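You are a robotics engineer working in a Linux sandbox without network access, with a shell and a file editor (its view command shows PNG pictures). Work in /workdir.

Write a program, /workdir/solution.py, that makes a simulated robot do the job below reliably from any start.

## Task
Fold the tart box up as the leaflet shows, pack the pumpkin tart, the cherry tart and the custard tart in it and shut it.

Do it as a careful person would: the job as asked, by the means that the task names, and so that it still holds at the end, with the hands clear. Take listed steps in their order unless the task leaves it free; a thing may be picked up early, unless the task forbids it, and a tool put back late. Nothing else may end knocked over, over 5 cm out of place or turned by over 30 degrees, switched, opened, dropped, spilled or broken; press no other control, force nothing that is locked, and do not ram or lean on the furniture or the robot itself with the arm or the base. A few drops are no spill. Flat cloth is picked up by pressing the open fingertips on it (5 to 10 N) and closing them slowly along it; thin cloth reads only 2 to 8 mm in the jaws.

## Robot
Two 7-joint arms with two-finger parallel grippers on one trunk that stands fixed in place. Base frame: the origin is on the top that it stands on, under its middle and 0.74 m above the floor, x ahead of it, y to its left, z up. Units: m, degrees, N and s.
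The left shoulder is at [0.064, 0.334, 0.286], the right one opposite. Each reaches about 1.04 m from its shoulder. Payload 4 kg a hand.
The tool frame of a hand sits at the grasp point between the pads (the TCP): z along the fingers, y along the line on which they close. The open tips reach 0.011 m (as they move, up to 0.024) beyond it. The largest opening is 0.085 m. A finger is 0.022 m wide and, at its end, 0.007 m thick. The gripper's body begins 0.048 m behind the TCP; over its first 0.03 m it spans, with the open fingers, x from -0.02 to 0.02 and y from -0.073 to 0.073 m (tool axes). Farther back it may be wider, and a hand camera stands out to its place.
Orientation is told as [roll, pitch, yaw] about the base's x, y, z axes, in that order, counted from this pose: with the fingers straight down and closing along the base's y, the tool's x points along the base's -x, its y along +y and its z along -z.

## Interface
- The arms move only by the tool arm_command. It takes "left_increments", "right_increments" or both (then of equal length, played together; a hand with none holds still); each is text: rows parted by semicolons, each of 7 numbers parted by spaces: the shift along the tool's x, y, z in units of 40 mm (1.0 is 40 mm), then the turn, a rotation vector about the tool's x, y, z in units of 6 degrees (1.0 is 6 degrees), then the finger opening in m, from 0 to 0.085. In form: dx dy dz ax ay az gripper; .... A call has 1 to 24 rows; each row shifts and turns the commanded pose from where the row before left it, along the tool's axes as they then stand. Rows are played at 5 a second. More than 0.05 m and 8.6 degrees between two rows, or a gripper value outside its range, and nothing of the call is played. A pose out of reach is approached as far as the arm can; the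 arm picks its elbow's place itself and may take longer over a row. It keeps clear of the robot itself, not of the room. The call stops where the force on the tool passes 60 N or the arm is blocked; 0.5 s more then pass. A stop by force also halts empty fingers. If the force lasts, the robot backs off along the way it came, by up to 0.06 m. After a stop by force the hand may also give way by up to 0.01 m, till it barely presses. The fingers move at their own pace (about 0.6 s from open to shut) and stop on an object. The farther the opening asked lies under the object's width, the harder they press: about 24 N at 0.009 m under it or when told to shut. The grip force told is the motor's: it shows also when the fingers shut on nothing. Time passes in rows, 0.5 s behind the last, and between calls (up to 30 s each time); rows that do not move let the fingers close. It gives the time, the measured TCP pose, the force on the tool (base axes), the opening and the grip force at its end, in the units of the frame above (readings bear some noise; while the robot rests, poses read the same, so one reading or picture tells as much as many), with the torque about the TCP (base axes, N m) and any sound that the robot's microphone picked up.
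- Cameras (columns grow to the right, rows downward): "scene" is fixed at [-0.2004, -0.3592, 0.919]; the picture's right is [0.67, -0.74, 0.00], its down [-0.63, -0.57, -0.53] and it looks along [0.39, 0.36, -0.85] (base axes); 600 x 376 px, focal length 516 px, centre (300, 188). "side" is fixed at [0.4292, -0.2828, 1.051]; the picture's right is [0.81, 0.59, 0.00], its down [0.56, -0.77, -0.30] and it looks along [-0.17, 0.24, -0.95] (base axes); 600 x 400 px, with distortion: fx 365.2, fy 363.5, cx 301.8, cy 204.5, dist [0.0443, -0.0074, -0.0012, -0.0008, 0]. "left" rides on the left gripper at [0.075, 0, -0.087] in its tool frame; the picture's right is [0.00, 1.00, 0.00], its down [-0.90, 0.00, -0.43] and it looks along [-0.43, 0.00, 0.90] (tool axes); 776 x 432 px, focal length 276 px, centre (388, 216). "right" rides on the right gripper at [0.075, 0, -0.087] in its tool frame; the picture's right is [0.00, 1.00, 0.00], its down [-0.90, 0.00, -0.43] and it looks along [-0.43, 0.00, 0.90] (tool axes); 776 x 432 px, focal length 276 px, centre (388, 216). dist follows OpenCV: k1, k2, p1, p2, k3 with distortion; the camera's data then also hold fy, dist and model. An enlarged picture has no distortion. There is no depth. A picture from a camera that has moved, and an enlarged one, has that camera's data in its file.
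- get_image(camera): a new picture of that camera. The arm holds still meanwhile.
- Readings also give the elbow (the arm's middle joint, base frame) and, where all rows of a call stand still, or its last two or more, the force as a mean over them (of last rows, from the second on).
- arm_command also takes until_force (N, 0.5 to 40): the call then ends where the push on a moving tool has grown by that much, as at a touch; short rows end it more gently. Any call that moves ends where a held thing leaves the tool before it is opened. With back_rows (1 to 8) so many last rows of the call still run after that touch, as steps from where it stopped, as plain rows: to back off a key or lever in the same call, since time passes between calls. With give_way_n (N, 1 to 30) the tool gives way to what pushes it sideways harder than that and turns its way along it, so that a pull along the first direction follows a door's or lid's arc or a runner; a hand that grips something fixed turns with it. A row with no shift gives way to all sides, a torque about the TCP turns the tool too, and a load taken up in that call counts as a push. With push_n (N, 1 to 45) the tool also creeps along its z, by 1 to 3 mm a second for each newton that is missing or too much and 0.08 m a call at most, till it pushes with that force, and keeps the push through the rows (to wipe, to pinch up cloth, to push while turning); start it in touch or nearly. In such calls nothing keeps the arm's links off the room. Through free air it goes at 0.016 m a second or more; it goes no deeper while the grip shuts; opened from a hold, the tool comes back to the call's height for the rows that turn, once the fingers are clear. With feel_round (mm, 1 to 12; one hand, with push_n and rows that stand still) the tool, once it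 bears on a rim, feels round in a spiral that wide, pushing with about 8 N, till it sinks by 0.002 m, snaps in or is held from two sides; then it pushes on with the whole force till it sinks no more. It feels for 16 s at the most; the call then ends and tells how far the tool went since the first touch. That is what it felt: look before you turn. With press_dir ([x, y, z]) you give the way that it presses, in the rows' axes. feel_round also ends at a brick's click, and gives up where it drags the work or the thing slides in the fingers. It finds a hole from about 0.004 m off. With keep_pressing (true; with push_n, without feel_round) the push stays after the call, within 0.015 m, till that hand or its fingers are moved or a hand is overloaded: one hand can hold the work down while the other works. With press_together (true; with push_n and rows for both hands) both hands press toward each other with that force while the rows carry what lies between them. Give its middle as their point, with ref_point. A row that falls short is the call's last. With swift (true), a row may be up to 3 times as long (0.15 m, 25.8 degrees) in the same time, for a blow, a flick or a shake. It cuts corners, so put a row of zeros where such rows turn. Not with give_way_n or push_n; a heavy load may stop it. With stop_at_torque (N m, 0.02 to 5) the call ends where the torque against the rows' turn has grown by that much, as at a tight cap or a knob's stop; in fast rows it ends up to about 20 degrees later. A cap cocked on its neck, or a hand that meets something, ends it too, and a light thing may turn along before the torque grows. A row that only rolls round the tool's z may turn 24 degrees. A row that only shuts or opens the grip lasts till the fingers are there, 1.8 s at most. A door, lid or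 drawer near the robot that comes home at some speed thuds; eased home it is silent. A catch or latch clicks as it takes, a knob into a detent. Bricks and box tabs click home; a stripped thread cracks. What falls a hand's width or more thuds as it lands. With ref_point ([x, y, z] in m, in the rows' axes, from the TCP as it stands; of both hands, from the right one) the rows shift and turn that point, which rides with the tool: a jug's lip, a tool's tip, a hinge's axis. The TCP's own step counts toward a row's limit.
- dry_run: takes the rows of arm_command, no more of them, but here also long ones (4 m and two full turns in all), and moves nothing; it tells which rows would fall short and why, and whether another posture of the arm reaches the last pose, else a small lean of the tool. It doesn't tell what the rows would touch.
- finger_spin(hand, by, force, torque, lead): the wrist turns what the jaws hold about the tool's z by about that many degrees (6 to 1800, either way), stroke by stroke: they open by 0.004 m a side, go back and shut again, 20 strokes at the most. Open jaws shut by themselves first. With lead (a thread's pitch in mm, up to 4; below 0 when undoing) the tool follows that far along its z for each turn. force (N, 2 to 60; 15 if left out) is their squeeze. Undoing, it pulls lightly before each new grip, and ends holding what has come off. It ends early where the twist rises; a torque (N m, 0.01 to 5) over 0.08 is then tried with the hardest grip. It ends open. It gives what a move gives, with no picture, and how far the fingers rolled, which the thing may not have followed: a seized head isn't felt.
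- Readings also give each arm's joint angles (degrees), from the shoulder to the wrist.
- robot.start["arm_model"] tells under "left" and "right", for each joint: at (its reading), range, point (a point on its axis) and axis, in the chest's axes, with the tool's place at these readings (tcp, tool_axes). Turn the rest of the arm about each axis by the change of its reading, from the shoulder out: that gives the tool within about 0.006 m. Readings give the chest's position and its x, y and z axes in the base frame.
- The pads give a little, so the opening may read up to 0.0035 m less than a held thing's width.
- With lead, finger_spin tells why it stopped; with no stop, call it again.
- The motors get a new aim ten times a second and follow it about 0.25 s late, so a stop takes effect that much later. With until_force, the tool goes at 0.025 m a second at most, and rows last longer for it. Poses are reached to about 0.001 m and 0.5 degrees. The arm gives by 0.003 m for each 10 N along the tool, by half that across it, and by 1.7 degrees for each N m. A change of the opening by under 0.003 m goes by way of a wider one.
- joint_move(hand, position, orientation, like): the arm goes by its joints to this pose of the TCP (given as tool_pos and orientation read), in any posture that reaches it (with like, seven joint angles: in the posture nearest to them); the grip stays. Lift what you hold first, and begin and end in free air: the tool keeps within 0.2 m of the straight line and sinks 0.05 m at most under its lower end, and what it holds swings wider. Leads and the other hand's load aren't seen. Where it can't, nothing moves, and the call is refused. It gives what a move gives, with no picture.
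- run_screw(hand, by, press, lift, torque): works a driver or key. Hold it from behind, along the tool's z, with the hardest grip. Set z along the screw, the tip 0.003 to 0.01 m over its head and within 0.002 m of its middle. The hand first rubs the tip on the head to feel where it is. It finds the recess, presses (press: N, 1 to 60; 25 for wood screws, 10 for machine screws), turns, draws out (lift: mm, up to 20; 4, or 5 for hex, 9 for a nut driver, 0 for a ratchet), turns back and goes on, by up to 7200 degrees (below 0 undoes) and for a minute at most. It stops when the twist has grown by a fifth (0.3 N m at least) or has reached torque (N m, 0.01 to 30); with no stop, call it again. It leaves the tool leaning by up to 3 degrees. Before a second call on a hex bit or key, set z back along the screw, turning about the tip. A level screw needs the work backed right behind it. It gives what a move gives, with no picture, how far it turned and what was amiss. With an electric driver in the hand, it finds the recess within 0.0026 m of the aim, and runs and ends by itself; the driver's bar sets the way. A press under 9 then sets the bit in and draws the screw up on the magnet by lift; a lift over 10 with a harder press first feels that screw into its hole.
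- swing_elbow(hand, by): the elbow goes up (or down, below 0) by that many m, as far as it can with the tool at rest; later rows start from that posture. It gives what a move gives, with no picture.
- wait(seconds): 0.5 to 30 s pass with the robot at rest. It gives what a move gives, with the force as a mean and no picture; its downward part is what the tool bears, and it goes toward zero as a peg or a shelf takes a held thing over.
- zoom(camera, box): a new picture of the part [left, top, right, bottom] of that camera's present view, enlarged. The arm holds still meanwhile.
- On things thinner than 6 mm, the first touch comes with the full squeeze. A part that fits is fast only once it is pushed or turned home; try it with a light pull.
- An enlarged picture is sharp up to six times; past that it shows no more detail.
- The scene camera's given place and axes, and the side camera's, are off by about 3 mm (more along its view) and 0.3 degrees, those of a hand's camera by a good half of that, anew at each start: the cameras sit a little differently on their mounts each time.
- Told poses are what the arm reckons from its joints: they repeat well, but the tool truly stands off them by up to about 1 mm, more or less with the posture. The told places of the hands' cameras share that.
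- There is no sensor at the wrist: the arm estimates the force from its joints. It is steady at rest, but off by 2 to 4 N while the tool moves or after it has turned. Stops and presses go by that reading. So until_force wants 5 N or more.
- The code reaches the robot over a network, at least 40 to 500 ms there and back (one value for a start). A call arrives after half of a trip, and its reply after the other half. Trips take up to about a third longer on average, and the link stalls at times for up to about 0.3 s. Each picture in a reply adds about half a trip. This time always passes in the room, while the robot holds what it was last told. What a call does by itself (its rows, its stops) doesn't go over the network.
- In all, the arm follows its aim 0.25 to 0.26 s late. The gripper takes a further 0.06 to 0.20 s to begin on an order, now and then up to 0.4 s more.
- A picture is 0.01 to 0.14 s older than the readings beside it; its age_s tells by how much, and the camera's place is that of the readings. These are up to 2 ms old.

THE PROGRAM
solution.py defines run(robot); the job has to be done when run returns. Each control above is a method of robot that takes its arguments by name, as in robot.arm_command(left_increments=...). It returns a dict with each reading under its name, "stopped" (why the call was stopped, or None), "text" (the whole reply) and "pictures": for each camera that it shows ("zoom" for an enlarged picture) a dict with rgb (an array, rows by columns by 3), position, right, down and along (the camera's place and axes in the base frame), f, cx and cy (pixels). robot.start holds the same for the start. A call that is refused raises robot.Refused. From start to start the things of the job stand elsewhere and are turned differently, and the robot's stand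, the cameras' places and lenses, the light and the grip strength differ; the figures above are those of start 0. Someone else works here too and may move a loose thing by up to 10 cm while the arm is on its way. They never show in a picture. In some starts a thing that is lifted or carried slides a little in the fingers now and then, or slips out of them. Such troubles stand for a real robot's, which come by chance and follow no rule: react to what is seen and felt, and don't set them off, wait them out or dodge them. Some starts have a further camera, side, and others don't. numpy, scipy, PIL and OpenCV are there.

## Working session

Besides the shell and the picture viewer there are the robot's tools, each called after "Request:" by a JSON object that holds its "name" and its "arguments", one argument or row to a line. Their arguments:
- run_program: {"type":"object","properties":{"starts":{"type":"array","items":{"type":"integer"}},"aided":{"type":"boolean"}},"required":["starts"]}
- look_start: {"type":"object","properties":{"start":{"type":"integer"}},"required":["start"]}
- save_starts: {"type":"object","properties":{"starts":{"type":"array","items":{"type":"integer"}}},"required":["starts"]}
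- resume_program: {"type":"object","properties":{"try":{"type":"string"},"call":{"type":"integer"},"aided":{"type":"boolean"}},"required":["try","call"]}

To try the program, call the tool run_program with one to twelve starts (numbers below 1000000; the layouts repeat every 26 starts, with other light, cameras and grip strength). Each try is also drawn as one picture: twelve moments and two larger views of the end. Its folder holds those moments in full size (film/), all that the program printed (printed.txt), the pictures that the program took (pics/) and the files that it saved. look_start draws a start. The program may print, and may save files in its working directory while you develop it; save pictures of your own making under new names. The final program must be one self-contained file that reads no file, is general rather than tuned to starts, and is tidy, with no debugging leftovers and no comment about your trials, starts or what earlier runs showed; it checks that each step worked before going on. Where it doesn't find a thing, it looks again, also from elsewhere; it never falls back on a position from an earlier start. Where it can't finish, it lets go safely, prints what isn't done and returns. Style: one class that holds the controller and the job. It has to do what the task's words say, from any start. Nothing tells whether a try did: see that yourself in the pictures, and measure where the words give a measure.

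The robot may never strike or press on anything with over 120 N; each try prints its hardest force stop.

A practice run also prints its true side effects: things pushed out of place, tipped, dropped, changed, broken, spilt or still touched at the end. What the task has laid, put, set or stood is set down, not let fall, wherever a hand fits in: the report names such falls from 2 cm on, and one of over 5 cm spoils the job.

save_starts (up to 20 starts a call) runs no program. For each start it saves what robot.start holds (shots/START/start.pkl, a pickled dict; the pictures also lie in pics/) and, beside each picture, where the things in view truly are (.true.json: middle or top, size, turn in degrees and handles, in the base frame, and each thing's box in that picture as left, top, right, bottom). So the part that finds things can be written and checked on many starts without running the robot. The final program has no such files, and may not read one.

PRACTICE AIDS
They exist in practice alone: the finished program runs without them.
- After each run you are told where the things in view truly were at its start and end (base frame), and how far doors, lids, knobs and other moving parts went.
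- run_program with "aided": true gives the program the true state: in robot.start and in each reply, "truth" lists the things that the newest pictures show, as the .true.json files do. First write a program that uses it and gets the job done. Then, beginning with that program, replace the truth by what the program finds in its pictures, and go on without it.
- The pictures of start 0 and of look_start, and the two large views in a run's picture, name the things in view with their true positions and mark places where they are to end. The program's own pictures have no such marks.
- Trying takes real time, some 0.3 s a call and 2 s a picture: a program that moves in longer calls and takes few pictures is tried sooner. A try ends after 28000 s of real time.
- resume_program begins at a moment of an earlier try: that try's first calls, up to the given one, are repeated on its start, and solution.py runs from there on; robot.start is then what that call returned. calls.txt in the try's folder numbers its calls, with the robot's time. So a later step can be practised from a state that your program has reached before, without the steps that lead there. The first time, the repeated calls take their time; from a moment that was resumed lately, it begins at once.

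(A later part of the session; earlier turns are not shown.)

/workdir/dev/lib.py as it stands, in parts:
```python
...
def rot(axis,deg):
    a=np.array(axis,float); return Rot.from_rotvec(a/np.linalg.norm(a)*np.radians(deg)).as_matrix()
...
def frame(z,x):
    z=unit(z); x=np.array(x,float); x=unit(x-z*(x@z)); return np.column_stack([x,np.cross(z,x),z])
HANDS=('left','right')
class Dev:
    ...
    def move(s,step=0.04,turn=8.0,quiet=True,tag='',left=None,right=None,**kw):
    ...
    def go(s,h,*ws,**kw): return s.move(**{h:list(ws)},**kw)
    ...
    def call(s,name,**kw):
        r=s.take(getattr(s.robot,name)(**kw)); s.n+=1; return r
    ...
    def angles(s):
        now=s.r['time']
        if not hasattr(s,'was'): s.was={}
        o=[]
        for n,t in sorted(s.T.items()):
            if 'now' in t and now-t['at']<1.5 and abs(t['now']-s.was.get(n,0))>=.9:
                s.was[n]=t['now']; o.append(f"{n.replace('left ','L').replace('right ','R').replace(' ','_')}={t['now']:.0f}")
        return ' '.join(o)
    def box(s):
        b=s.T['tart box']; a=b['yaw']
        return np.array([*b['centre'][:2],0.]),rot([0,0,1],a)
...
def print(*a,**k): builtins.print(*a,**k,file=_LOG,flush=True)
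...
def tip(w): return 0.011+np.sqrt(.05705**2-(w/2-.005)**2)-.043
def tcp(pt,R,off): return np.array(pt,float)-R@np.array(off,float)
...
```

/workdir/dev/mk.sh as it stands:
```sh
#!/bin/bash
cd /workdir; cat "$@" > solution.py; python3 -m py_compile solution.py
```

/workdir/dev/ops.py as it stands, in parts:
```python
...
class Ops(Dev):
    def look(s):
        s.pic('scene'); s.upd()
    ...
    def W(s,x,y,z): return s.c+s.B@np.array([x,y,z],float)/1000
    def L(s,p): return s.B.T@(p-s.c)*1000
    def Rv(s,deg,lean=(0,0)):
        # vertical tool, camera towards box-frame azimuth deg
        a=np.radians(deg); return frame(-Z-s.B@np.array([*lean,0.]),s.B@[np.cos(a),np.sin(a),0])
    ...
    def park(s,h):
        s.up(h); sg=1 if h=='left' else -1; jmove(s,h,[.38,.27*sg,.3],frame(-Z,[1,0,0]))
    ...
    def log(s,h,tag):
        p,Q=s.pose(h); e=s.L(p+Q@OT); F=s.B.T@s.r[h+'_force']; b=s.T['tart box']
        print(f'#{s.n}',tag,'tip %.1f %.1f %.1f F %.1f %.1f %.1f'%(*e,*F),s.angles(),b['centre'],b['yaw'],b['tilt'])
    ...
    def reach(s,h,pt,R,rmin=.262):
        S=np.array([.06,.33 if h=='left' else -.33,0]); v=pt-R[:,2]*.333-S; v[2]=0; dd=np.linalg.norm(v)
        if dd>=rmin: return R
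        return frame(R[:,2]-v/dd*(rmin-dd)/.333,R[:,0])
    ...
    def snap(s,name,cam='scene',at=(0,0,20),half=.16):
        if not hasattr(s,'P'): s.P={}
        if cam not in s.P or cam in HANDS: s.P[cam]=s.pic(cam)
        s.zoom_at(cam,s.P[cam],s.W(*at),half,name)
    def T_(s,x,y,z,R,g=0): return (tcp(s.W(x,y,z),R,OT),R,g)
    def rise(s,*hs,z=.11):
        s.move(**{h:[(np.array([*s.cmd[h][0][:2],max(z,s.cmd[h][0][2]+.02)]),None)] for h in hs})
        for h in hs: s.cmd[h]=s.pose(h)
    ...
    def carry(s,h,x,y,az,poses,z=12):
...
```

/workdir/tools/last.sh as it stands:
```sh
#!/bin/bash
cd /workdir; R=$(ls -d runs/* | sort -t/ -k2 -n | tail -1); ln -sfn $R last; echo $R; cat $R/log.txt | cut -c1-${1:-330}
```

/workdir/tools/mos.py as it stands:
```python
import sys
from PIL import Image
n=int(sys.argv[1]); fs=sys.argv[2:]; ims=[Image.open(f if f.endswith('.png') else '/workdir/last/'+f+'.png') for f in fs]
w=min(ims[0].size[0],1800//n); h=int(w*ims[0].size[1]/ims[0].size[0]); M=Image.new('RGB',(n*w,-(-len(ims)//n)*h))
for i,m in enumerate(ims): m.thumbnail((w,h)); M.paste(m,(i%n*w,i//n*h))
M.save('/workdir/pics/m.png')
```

```bash
cd /workdir
cat > dev/e20.py <<'E'
def corner(a,b,L=144.4,r=0):
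    a,b=np.radians([a,a+b]); return 76.5+40.9*np.cos(a)+L*np.cos(b)-r*np.sin(b),1.5+40.9*np.sin(a)+L*np.sin(b)+r*np.cos(b)
def crease(d):
    h='left'; RW=d.Rv(90); RS=d.Rv(-90,(0,-.3))
    def at(y,z): return d.T_(0,y+11,z,RW)
    d.rise('right',z=.1)
    d.move(right=[d.T_(0,-100,75,RS),d.T_(0,-100,15,RS),d.T_(0,-90,15,RS)],left=[at(205,150),at(205,120),at(185,120)])
    d.go(h,*[at(*corner(a,b,120)) for a,b in ((58,18),(68,22),(78,28),(88,35),(90,43),(90,50))],step=.03); d.log(h,'lid')
    d.call('wait',seconds=12); d.log(h,'held')
    d.go(h,*[at(*corner(a,b,120)) for a,b in ((85,38),(70,28),(52,18))],at(175,150),at(185,215)); d.log(h,'rel')
    d.go('right',d.T_(0,-105,15,RS),d.T_(0,-105,80,RS))
def pack(d,h,name,x,y,az):
    t=np.array(d.T[name]['centre']); R=frame(-Z,rot(Z,-10)@[1,0,0]); R=d.reach(h,t,R); o=[0,0,tip(.053)]
    P=lambda z,g:(tcp([t[0],t[1],z],R,o),R,g)
    d.go(h,P(.09,.072),P(.014,.072),P(.014,.048),(None,None),(None,None),quiet=False); print(d.r[h+'_finger_force'])
    R2=d.Rv(az); a=np.degrees(np.arctan2(-R2[1,0],-R2[0,0])-np.arctan2(-R[1,0],-R[0,0])); R2=rot(Z,a)@R
    Q=lambda z,g:(tcp(d.W(x,y,z),R2,o),R2,g)
    d.go(h,P(.09,.048),Q(85,.048),Q(12,.048),quiet=False)
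    d.go(h,Q(7.5,.048),Q(7,.048),Q(7,.060),(None,None),Q(90,.060),quiet=False); d.look(); print(name,d.L(np.array(d.T[name]['centre'])))
def shut(d):
    d.look(); a,b=d.T['back wall']['now'],d.T['lid']['now']; print('rest',a,b,[d.T[n+' lid wing']['now'] for n in HANDS])
    def both(x,a,b,r=27,dz=0,t=.2):
        RL=d.Rv(180,(-.06,t)); RR=d.Rv(0,(.06,t))
        y,z=corner(a,b,130,r); return dict(left=[d.T_(-x-11,y-12*t,z-12+dz,RL)],right=[d.T_(x+11,y-12*t,z-12+dz,RR)])
    def seq(*ms): return {h:[m[h][0] for m in ms] for h in HANDS}
    m=both(118,a,b,23,50)
    d.go('right',d.T_(130,-40,150,d.Rv(0)),m['right'][0]); d.go('left',m['left'][0])
    d.move(**seq(both(118,a,b,23),both(104,a,b,23),*[both(x,a,b,r) for x,r in ((98,24),(92,25),(86,26),(81,27),(76,27))])); d.log('left','squeezed')
    for aa,bb,t in ((a+3,b+10,.05),(a+12,b+17,-.1),(a+24,b+21,-.2),(86,50,-.2),(90,57,-.2),(90,64,-.2),(90,70,-.2)):
        d.move(**both(76,aa,bb,t=t),step=.02); d.log('left','carry %d %d'%(aa,bb))
    d.snap('b',at=(0,0,40),half=.16)
    d.move(**seq(both(84,90,70,t=-.2),both(104,90,70,t=-.2),both(104,90,70,27,70,-.2))); d.log('left','free')
    d.call('wait',seconds=3); d.look(); d.log('left','free'); RR=d.Rv(0,(.06,0))
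    d.go('left',d.T_(-130,-20,150,d.Rv(180,(-.06,0)))); d.go('right',d.T_(10,-35,130,RR),d.T_(10,-35,100,RR))
    for z in (70,60,50,43,39):
        d.go('right',d.T_(10,-35,z,RR),until_force=15); d.log('right','press')
    d.call('wait',seconds=5); d.go('right',d.T_(10,-35,60,RR),d.T_(120,-35,150,RR)); d.log('left','off')
    for k in range(3): d.call('wait',seconds=6); d.look(); print(d.T['lid']['now'],d.T['back wall']['now'],d.angles())
    d.snap('c',at=(0,0,40),half=.14)
def run(robot):
    d=Ops(robot); d.look(); crease(d); d.park('left'); d.look()
    d.go('right',d.T_(0,-80,80,d.Rv(0)))
    d.carry('right',0,-73,0,[((.35,.04),-90)])
    pack(d,'right','cherry tart',43,18,0); pack(d,'right','custard tart',-43,18,0)
    print('prep done',d.n); shut(d)
E
dev/mk.sh dev/lib.py dev/ops.py dev/e20.py; python3 -c "import ast;ast.parse(open('solution.py').read())"; sed -n '187,189p' runs/042_start16/calls.txt
```

```text
187 512.2 s wait
188 515.5 s arm_command
189 516.9 s arm_command
```

Request:
{"name": "resume_program", "arguments": {
  "try": "042_start16",
  "call": 188,
  "aided": true
}}

```text
start 16: the program crashed; ended at 611 s after 34 calls; force stops 0; side effects: tart box lid is still touched; tart box right dust is still touched; tart box left dust is still touched; picture: runs/043_start16/film.png
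truly, at the start (base frame, m): tart box middle [0.255, 0.086, 0.002], turned 95.0 degrees; pumpkin tart middle [0.197, -0.267, 0.019], turned -48.0 degrees; tart box inside top [0.253, 0.086, 0.003], turned 95.0 degrees; cherry tart middle [0.261, -0.209, 0.019], turned -48.0 degrees; custard tart middle [0.325, -0.152, 0.019], turned -48.0 degrees; tart box inner wall middle [0.399, 0.097, 0.002], turned to 0.0 degrees (shut 90.0, open 0.0); tart box left front ear middle [0.362, -0.01, 0.002], turned to -0.0 degrees (shut 90.0, open 0.0); tart box wall top middle [0.375, 0.096, 0.002], turned to 0.0 degrees (shut 90.0, open 0.0); tart box front wall middle [0.352, 0.094, 0.002], turned to -0.0 degrees (shut 90.0, open 0.0); tart box left side middle [0.263, -0.018, 0.002], turned to 0.0 degrees (shut 90.0, open 0.0); tart box right front ear middle [0.345, 0.198, 0.002], turned to -0.0 degrees (shut 90.0, open 0.0); tart board middle [0.261, -0.209, 0.005], turned -48.0 degrees
truly, at the end (base frame, m): tart box middle [0.299, 0.044, 0.007], turned -92.0 degrees; pumpkin tart middle [0.197, -0.267, 0.019], turned -48.0 degrees; tart box inside top [0.301, 0.044, 0.008], turned -92.0 degrees; cherry tart middle [0.315, -0.002, 0.014], turned -130.0 degrees; custard tart middle [0.317, 0.085, 0.02], turned -130.0 degrees; tart box right front ear middle [0.224, -0.013, 0.023], turned to 89.5 degrees (shut 90.0, open 0.0); tart box right lid wing middle [0.298, -0.04, 0.059], turned to 87.6 degrees (shut 90.0, open 0.0); tart box left lid wing middle [0.303, 0.119, 0.069], turned to 93.1 degrees (shut 90.0, open 0.0); tart box right side middle [0.296, -0.041, 0.022], turned to 90.1 degrees (shut 90.0, open 0.0); tart box left side middle [0.301, 0.127, 0.032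], turned to 89.9 degrees (shut 90.0, open 0.0); tart box lid flap middle [0.241, 0.041, 0.091], turned to 101.2 degrees (shut 90.0, open 0.0); tart box wall top middle [0.225, 0.044, 0.047], turned to 92.4 degrees (shut 90.0, open 0.0); tart box inner wall middle [0.229, 0.045, 0.027], turned to 86.6 degrees (shut 90.0, open 0.0); tart box front wall middle [0.222, 0.045, 0.027], turned to 89.3 degrees (shut 90.0, open 0.0); tart box lid middle [0.31, 0.039, 0.077], turned to 65.1 degrees (shut 90.0, open 0.0); tart box right back ear middle [0.369, -0.02, 0.023], turned to 94.0 degrees (shut 90.0, open 0.0)
truly, parts that move: tart box inner wall turns from 90 (shut) to 0 (open) degrees: 0 at the start, 0 to 86.6 on the way, 86.6 at the end; tart box left front ear turns from 90 (shut) to 0 (open) degrees: -0 at the start, -0 to -0 on the way, -0 at the end; tart box wall top turns from 90 (shut) to 0 (open) degrees: 0 at the start, 0 to 95.3 on the way, 92.4 at the end; tart box front wall turns from 90 (shut) to 0 (open) degrees: -0 at the start, -0 to 89.6 on the way, 89.3 at the end; tart box left side turns from 90 (shut) to 0 (open) degrees: 0 at the start, 0 to 90.1 on the way, 89.9 at the end; tart box right front ear turns from 90 (shut) to 0 (open) degrees: -0 at the start, -0 to 89.5 on the way, 89.5 at the end; tart box right back ear turns from 90 (shut) to 0 (open) degrees: 94.4 at the start, 94 to 97.8 on the way, 94 at the end; tart box right side turns from 90 (shut) to 0 (open) degrees: 90.2 at the start, 90.1 to 90.2 on the way, 90.1 at the end
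Traceback (most recent call last):
  File "solution.py", line 299, in run
    print('prep done',d.n); shut(d)
                            ~~~~^^^
  File "solution.py", line 284, in shut
    d.move(**both(76,aa,bb,t=t),step=.02); d.log('left','carry %d %d'%(aa,bb))
    ~~~~~~^^^^^^^^^^^^^^^^^^^^^^^^^^^^^^^
  File "solution.py", line 65, in move
    if 'out of reach' in r['text'] or 'blocked' in r['text']: raise RuntimeError('short')
                                                              ^^^^^^^^^^^^^^^^^^^^^^^^^^^
RuntimeError: short
```

```bash
cd /workdir; tools/last.sh 220; ls last/*.png
```

```text
runs/043_start16
#4 lid tip -0.9 -3.2 120.7 F -2.1 2.9 -1.6 back_wall=91 front_wall=89 inner_wall=85 Llid_wing=52 Lside=90 lid=48 lid_flap=101 Rfront_ear=90 Rlid_wing=48 Rside=90 wall_top=94 [0.279, 0.053, 0.003] -11.0 1
#5 held tip -0.7 -3.0 120.8 F -0.7 2.3 -0.1  [0.28, 0.053, 0.003] -11.0 1
#6 rel tip 0.1 196.8 215.2 F -1.6 2.2 -1.2 lid=25 Rback_ear=94 [0.28, 0.053, 0.002] -11.0 0
#11  | r z=36.8 err=[ 0.5 -0.2 -0. ] 0.3d F=[0.6, 0.8, 1.0] w=9.2
#12  | r z=37.2 err=[0.8 0.1 0.4] 0.1d F=[1.6, 1.4, 2.1] w=9.2
#15 carried tip 1.5 -73.1 85.6 F -2.6 0.9 0.6 back_wall=47 inner_wall=87 Lback_ear=88 wall_top=92 [0.291, 0.041, 0.002] -90.0 0
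#16  | r z=34.4 err=[-0.4 -0.3 -0.4] 0.3d F=[-0.7, 1.2, 1.4] w=52.4
15.8
#17  | r z=32.1 err=[-0.3  0.1 -0.7] 0.2d F=[1.9, 2.1, 1.0] w=52.4
#18  | r z=110.3 err=[-0.6  0.1 -0.5] 0.2d F=[1.0, 1.3, 0.0] w=59.8
cherry tart [44. 18. 12.]
#20  | r z=34.3 err=[-0.4 -0.3 -0.5] 0.4d F=[-0.2, 1.2, 1.1] w=52.4
15.5
#21  | r z=32.4 err=[-0.2  0.6 -0.4] 0.5d F=[1.5, 1.7, 0.9] w=52.4
#22  | r z=110.4 err=[-0.2 -0.2 -0.4] 0.1d F=[0.9, 1.3, 1.2] w=59.8
custard tart [-42.  18.  12.]
prep done 23
rest 46.9 24.9 [51.5, 48.0]
#27 squeezed tip -88.4 117.2 151.0 F -8.2 -1.2 0.6 back_wall=45 Llid_wing=100 Rlid_wing=95 [0.291, 0.04, 0.002] -89.0 0
#28 carry 49 34 tip -88.4 87.3 152.2 F -7.4 -2.7 0.4 back_wall=49 Llid_wing=99 lid=34 Rlid_wing=96 [0.29, 0.041, 0.002] -90.0 0
#29 carry 58 41 tip -87.5 48.4 146.9 F -8.0 -2.6 0.8 back_wall=58 lid=40 [0.289, 0.041, 0.002] -90.0 0
#30 carry 70 45 tip -87.5 9.4 131.6 F -7.4 -0.7 -0.5 lid=44 [0.289, 0.041, 0.002] -90.0 0
#31 carry 86 50 tip -87.5 -30.9 100.9 F -6.2 1.0 1.0 Llid_wing=98 lid=46 [0.289, 0.041, 0.002] -90.0 0
#32 carry 90 57 tip -87.7 -45.0 78.0 F -8.3 -1.4 0.2 lid=55 [0.291, 0.041, 0.002] -90.0 0
#33 carry 90 64 tip -86.3 -48.6 63.9 F -6.7 0.8 0.3 Llid_wing=93 lid=59 Rlid_wing=90 [0.295, 0.04, 0.002] -91.0 0
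#34  left hand out of reach, approached as far as the arm can: row 1 (row 1: joint 4, 7 at its end (1 is at the shoulder); short by 0.015 m and 0.0 degrees) | l z=87.9 err=[ 4.2 -0.8 14.1] 0.6d F=[-1.6, 5.9, 0.3] w=0.0 |
last/film.png
```

```bash
cd /workdir
python3 - <<'E'
s=open('/workdir/dev/e20.py').read()
head=s[:s.index('def crease')]
sh=s[s.index('def shut'):s.index('def run')]
a=sh.index("    m=both(118"); b=sh.index("    d.snap('b'")
sh=sh[:a]+"    for h in HANDS: d.cmd[h]=both(76,90,64,t=-.2)[h][0][:2]\n    for aa,bb,t in ((90,66,-.1),(90,70,0)):\n        d.move(**both(76,aa,bb,t=t),step=.02); d.log('left','carry %d %d'%(aa,bb))\n"+sh[b:]
sh=sh.replace("d.look(); a,b=","d.look(); d.c=np.array([.291,.041,0]); d.B=rot(Z,-90); a,b=",1).replace("both(84,90,70,t=-.2),both(104,90,70,t=-.2),both(104,90,70,27,70,-.2)","both(84,90,70,t=0),both(104,90,70,t=0),both(104,90,70,27,70,0)").replace("d.T_(-130,-20,150,d.Rv(180,(-.06,0)))","d.T_(-130,40,150,d.Rv(180,(-.06,0)))")
sh=sh.replace("; print('rest',a,b,[d.T[n+' lid wing']['now'] for n in HANDS])","").replace("a,b=d.T['back wall']['now'],d.T['lid']['now']","")
open('/workdir/dev/e21.py','w').write(head+sh+"def run(robot):\n    d=Ops(robot); shut(d)\n")
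E
dev/mk.sh dev/lib.py dev/ops.py dev/e21.py; python3 -c "import ast;ast.parse(open('solution.py').read())"; tail -3 runs/043_start16/calls.txt
```

```text
220 606.3 s arm_command
221 610.0 s arm_command
222 611.2 s arm_command
```

Request:
{"name": "resume_program", "arguments": {
  "try": "043_start16",
  "call": 221,
  "aided": true
}}

```text
start 16: the program ran to its end; ended at 665 s after 24 calls; force stops 0; side effects: none; picture: runs/044_start16/film.png
truly, at the start (base frame, m): tart box middle [0.255, 0.086, 0.002], turned 95.0 degrees; pumpkin tart middle [0.197, -0.267, 0.019], turned -48.0 degrees; tart box inside top [0.253, 0.086, 0.003], turned 95.0 degrees; cherry tart middle [0.261, -0.209, 0.019], turned -48.0 degrees; custard tart middle [0.325, -0.152, 0.019], turned -48.0 degrees; tart box inner wall middle [0.399, 0.097, 0.002], turned to 0.0 degrees (shut 90.0, open 0.0); tart box left front ear middle [0.362, -0.01, 0.002], turned to -0.0 degrees (shut 90.0, open 0.0); tart box wall top middle [0.375, 0.096, 0.002], turned to 0.0 degrees (shut 90.0, open 0.0); tart box front wall middle [0.352, 0.094, 0.002], turned to -0.0 degrees (shut 90.0, open 0.0); tart box left side middle [0.263, -0.018, 0.002], turned to 0.0 degrees (shut 90.0, open 0.0); tart box right front ear middle [0.345, 0.198, 0.002], turned to -0.0 degrees (shut 90.0, open 0.0); tart board middle [0.261, -0.209, 0.005], turned -48.0 degrees
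truly, at the end (base frame, m): tart box middle [0.305, 0.042, 0.002], turned -90.0 degrees; pumpkin tart middle [0.197, -0.267, 0.019], turned -48.0 degrees; tart box inside top [0.306, 0.042, 0.003], turned -90.0 degrees; cherry tart middle [0.322, -0.003, 0.012], turned -128.0 degrees; custard tart middle [0.322, 0.084, 0.012], turned -129.0 degrees; tart box right lid wing middle [0.307, -0.039, 0.024], turned to 87.3 degrees (shut 90.0, open 0.0); tart box right side middle [0.304, -0.043, 0.022], turned to 89.5 degrees (shut 90.0, open 0.0); tart box left lid wing middle [0.307, 0.122, 0.024], turned to 87.2 degrees (shut 90.0, open 0.0); tart box left side middle [0.305, 0.126, 0.022], turned to 89.3 degrees (shut 90.0, open 0.0); tart box wall top middle [0.231, 0.042, 0.042], turned to 92.3 degrees (shut 90.0, open 0.0); tart box lid middle [0.309, 0.042, 0.039], turned to 92.0 degrees (shut 90.0, open 0.0); tart box inner wall middle [0.235, 0.042, 0.022], turned to 86.7 degrees (shut 90.0, open 0.0); tart box lid flap middle [0.242, 0.042, 0.02], turned to 101.2 degrees (shut 90.0, open 0.0); tart box front wall middle [0.228, 0.042, 0.022], turned to 89.3 degrees (shut 90.0, open 0.0); tart box back wall middle [0.381, 0.041, 0.022], turned to 90.6 degrees (shut 90.0, open 0.0); tart board middle [0.261, -0.209, 0.005], turned -48.0 degrees
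truly, parts that move: tart box inner wall turns from 90 (shut) to 0 (open) degrees: 0 at the start, 0 to 86.7 on the way, 86.7 at the end; tart box left front ear turns from 90 (shut) to 0 (open) degrees: -0 at the start, -0 to -0 on the way, -0 at the end; tart box wall top turns from 90 (shut) to 0 (open) degrees: 0 at the start, 0 to 95.2 on the way, 92.3 at the end; tart box front wall turns from 90 (shut) to 0 (open) degrees: -0 at the start, -0 to 89.6 on the way, 89.3 at the end; tart box left side turns from 90 (shut) to 0 (open) degrees: 0 at the start, 0 to 90 on the way, 89.3 at the end; tart box right front ear turns from 90 (shut) to 0 (open) degrees: -0 at the start, -0 to 89.5 on the way, 89.5 at the end; tart box right side turns from 90 (shut) to 0 (open) degrees: 90.1 at the start, 89.3 to 90.1 on the way, 89.5 at the end; tart box lid flap turns from 90 (shut) to 0 (open) degrees: 101.2 at the start, 101.2 to 101.2 on the way, 101.2 at the end
```

```bash
cd /workdir; tools/last.sh 220; python3 tools/mos.py 2 b c
```

```text
runs/044_start16
#2 carry 90 66 tip -87.2 -52.0 58.9 F -6.3 -2.4 1.2 front_wall=89 inner_wall=87 Llid_wing=91 Lside=90 lid=62 lid_flap=101 Rback_ear=94 Rfront_ear=90 Rlid_wing=89 Rside=90 wall_top=92 [0.297, 0.041, 0.002] -90.0 0
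#3 carry 90 70 tip -86.6 -55.1 49.4 F -2.9 -3.3 1.4 Llid_wing=87 lid=68 Rlid_wing=87 [0.304, 0.042, 0.002] -90.0 0
#6 free tip -115.4 -55.1 119.7 F -3.2 -3.0 0.6  [0.305, 0.042, 0.002] -90.0 0
#8 free tip -114.0 -69.4 119.7 F -3.7 -3.1 1.1  [0.305, 0.042, 0.002] -90.0 0
#11 press tip 10.4 -35.6 70.3 F 0.2 -0.6 1.6 back_wall=91 lid=76 [0.305, 0.042, 0.002] -90.0 0
#12 press tip 10.5 -35.7 60.1 F -0.7 0.2 2.4 lid=81 [0.305, 0.042, 0.002] -90.0 0
#13 press tip 10.5 -36.0 50.5 F -1.0 -1.1 1.9 lid=86 [0.305, 0.042, 0.002] -90.0 0
#14 press tip 10.3 -36.2 43.4 F 0.6 0.6 1.3 lid=90 [0.305, 0.042, 0.002] -90.0 0
#15 press tip 10.4 -36.2 39.8 F 0.0 -0.4 4.1 lid=92 [0.305, 0.042, 0.002] -90.0 0
#17 off tip -129.7 40.0 149.8 F -4.1 -1.9 -0.1 Lback_ear=90 [0.305, 0.042, 0.002] -90.0 0
92.0 90.6 
92.0 90.6 
92.0 90.6 
```

```bash
cd /workdir; ls; ls dev tools
```

```text
__pycache__
dev
last
pics
runs
shots
solution.py
start0
tools
dev:
e1.py
e10.py
e11.py
e12.py
e13.py
e14.py
e15.py
e16.py
e17.py
e18.py
e19.py
e2.py
e20.py
e21.py
e3.py
e4.py
e5.py
e6.py
e7.py
e8.py
e9.py
front_a.py
front_b.py
lib.py
mk.sh
ops.py

tools:
geom.py
grip.py
last.sh
layouts.py
mos.py
rect.py
summ.py
```

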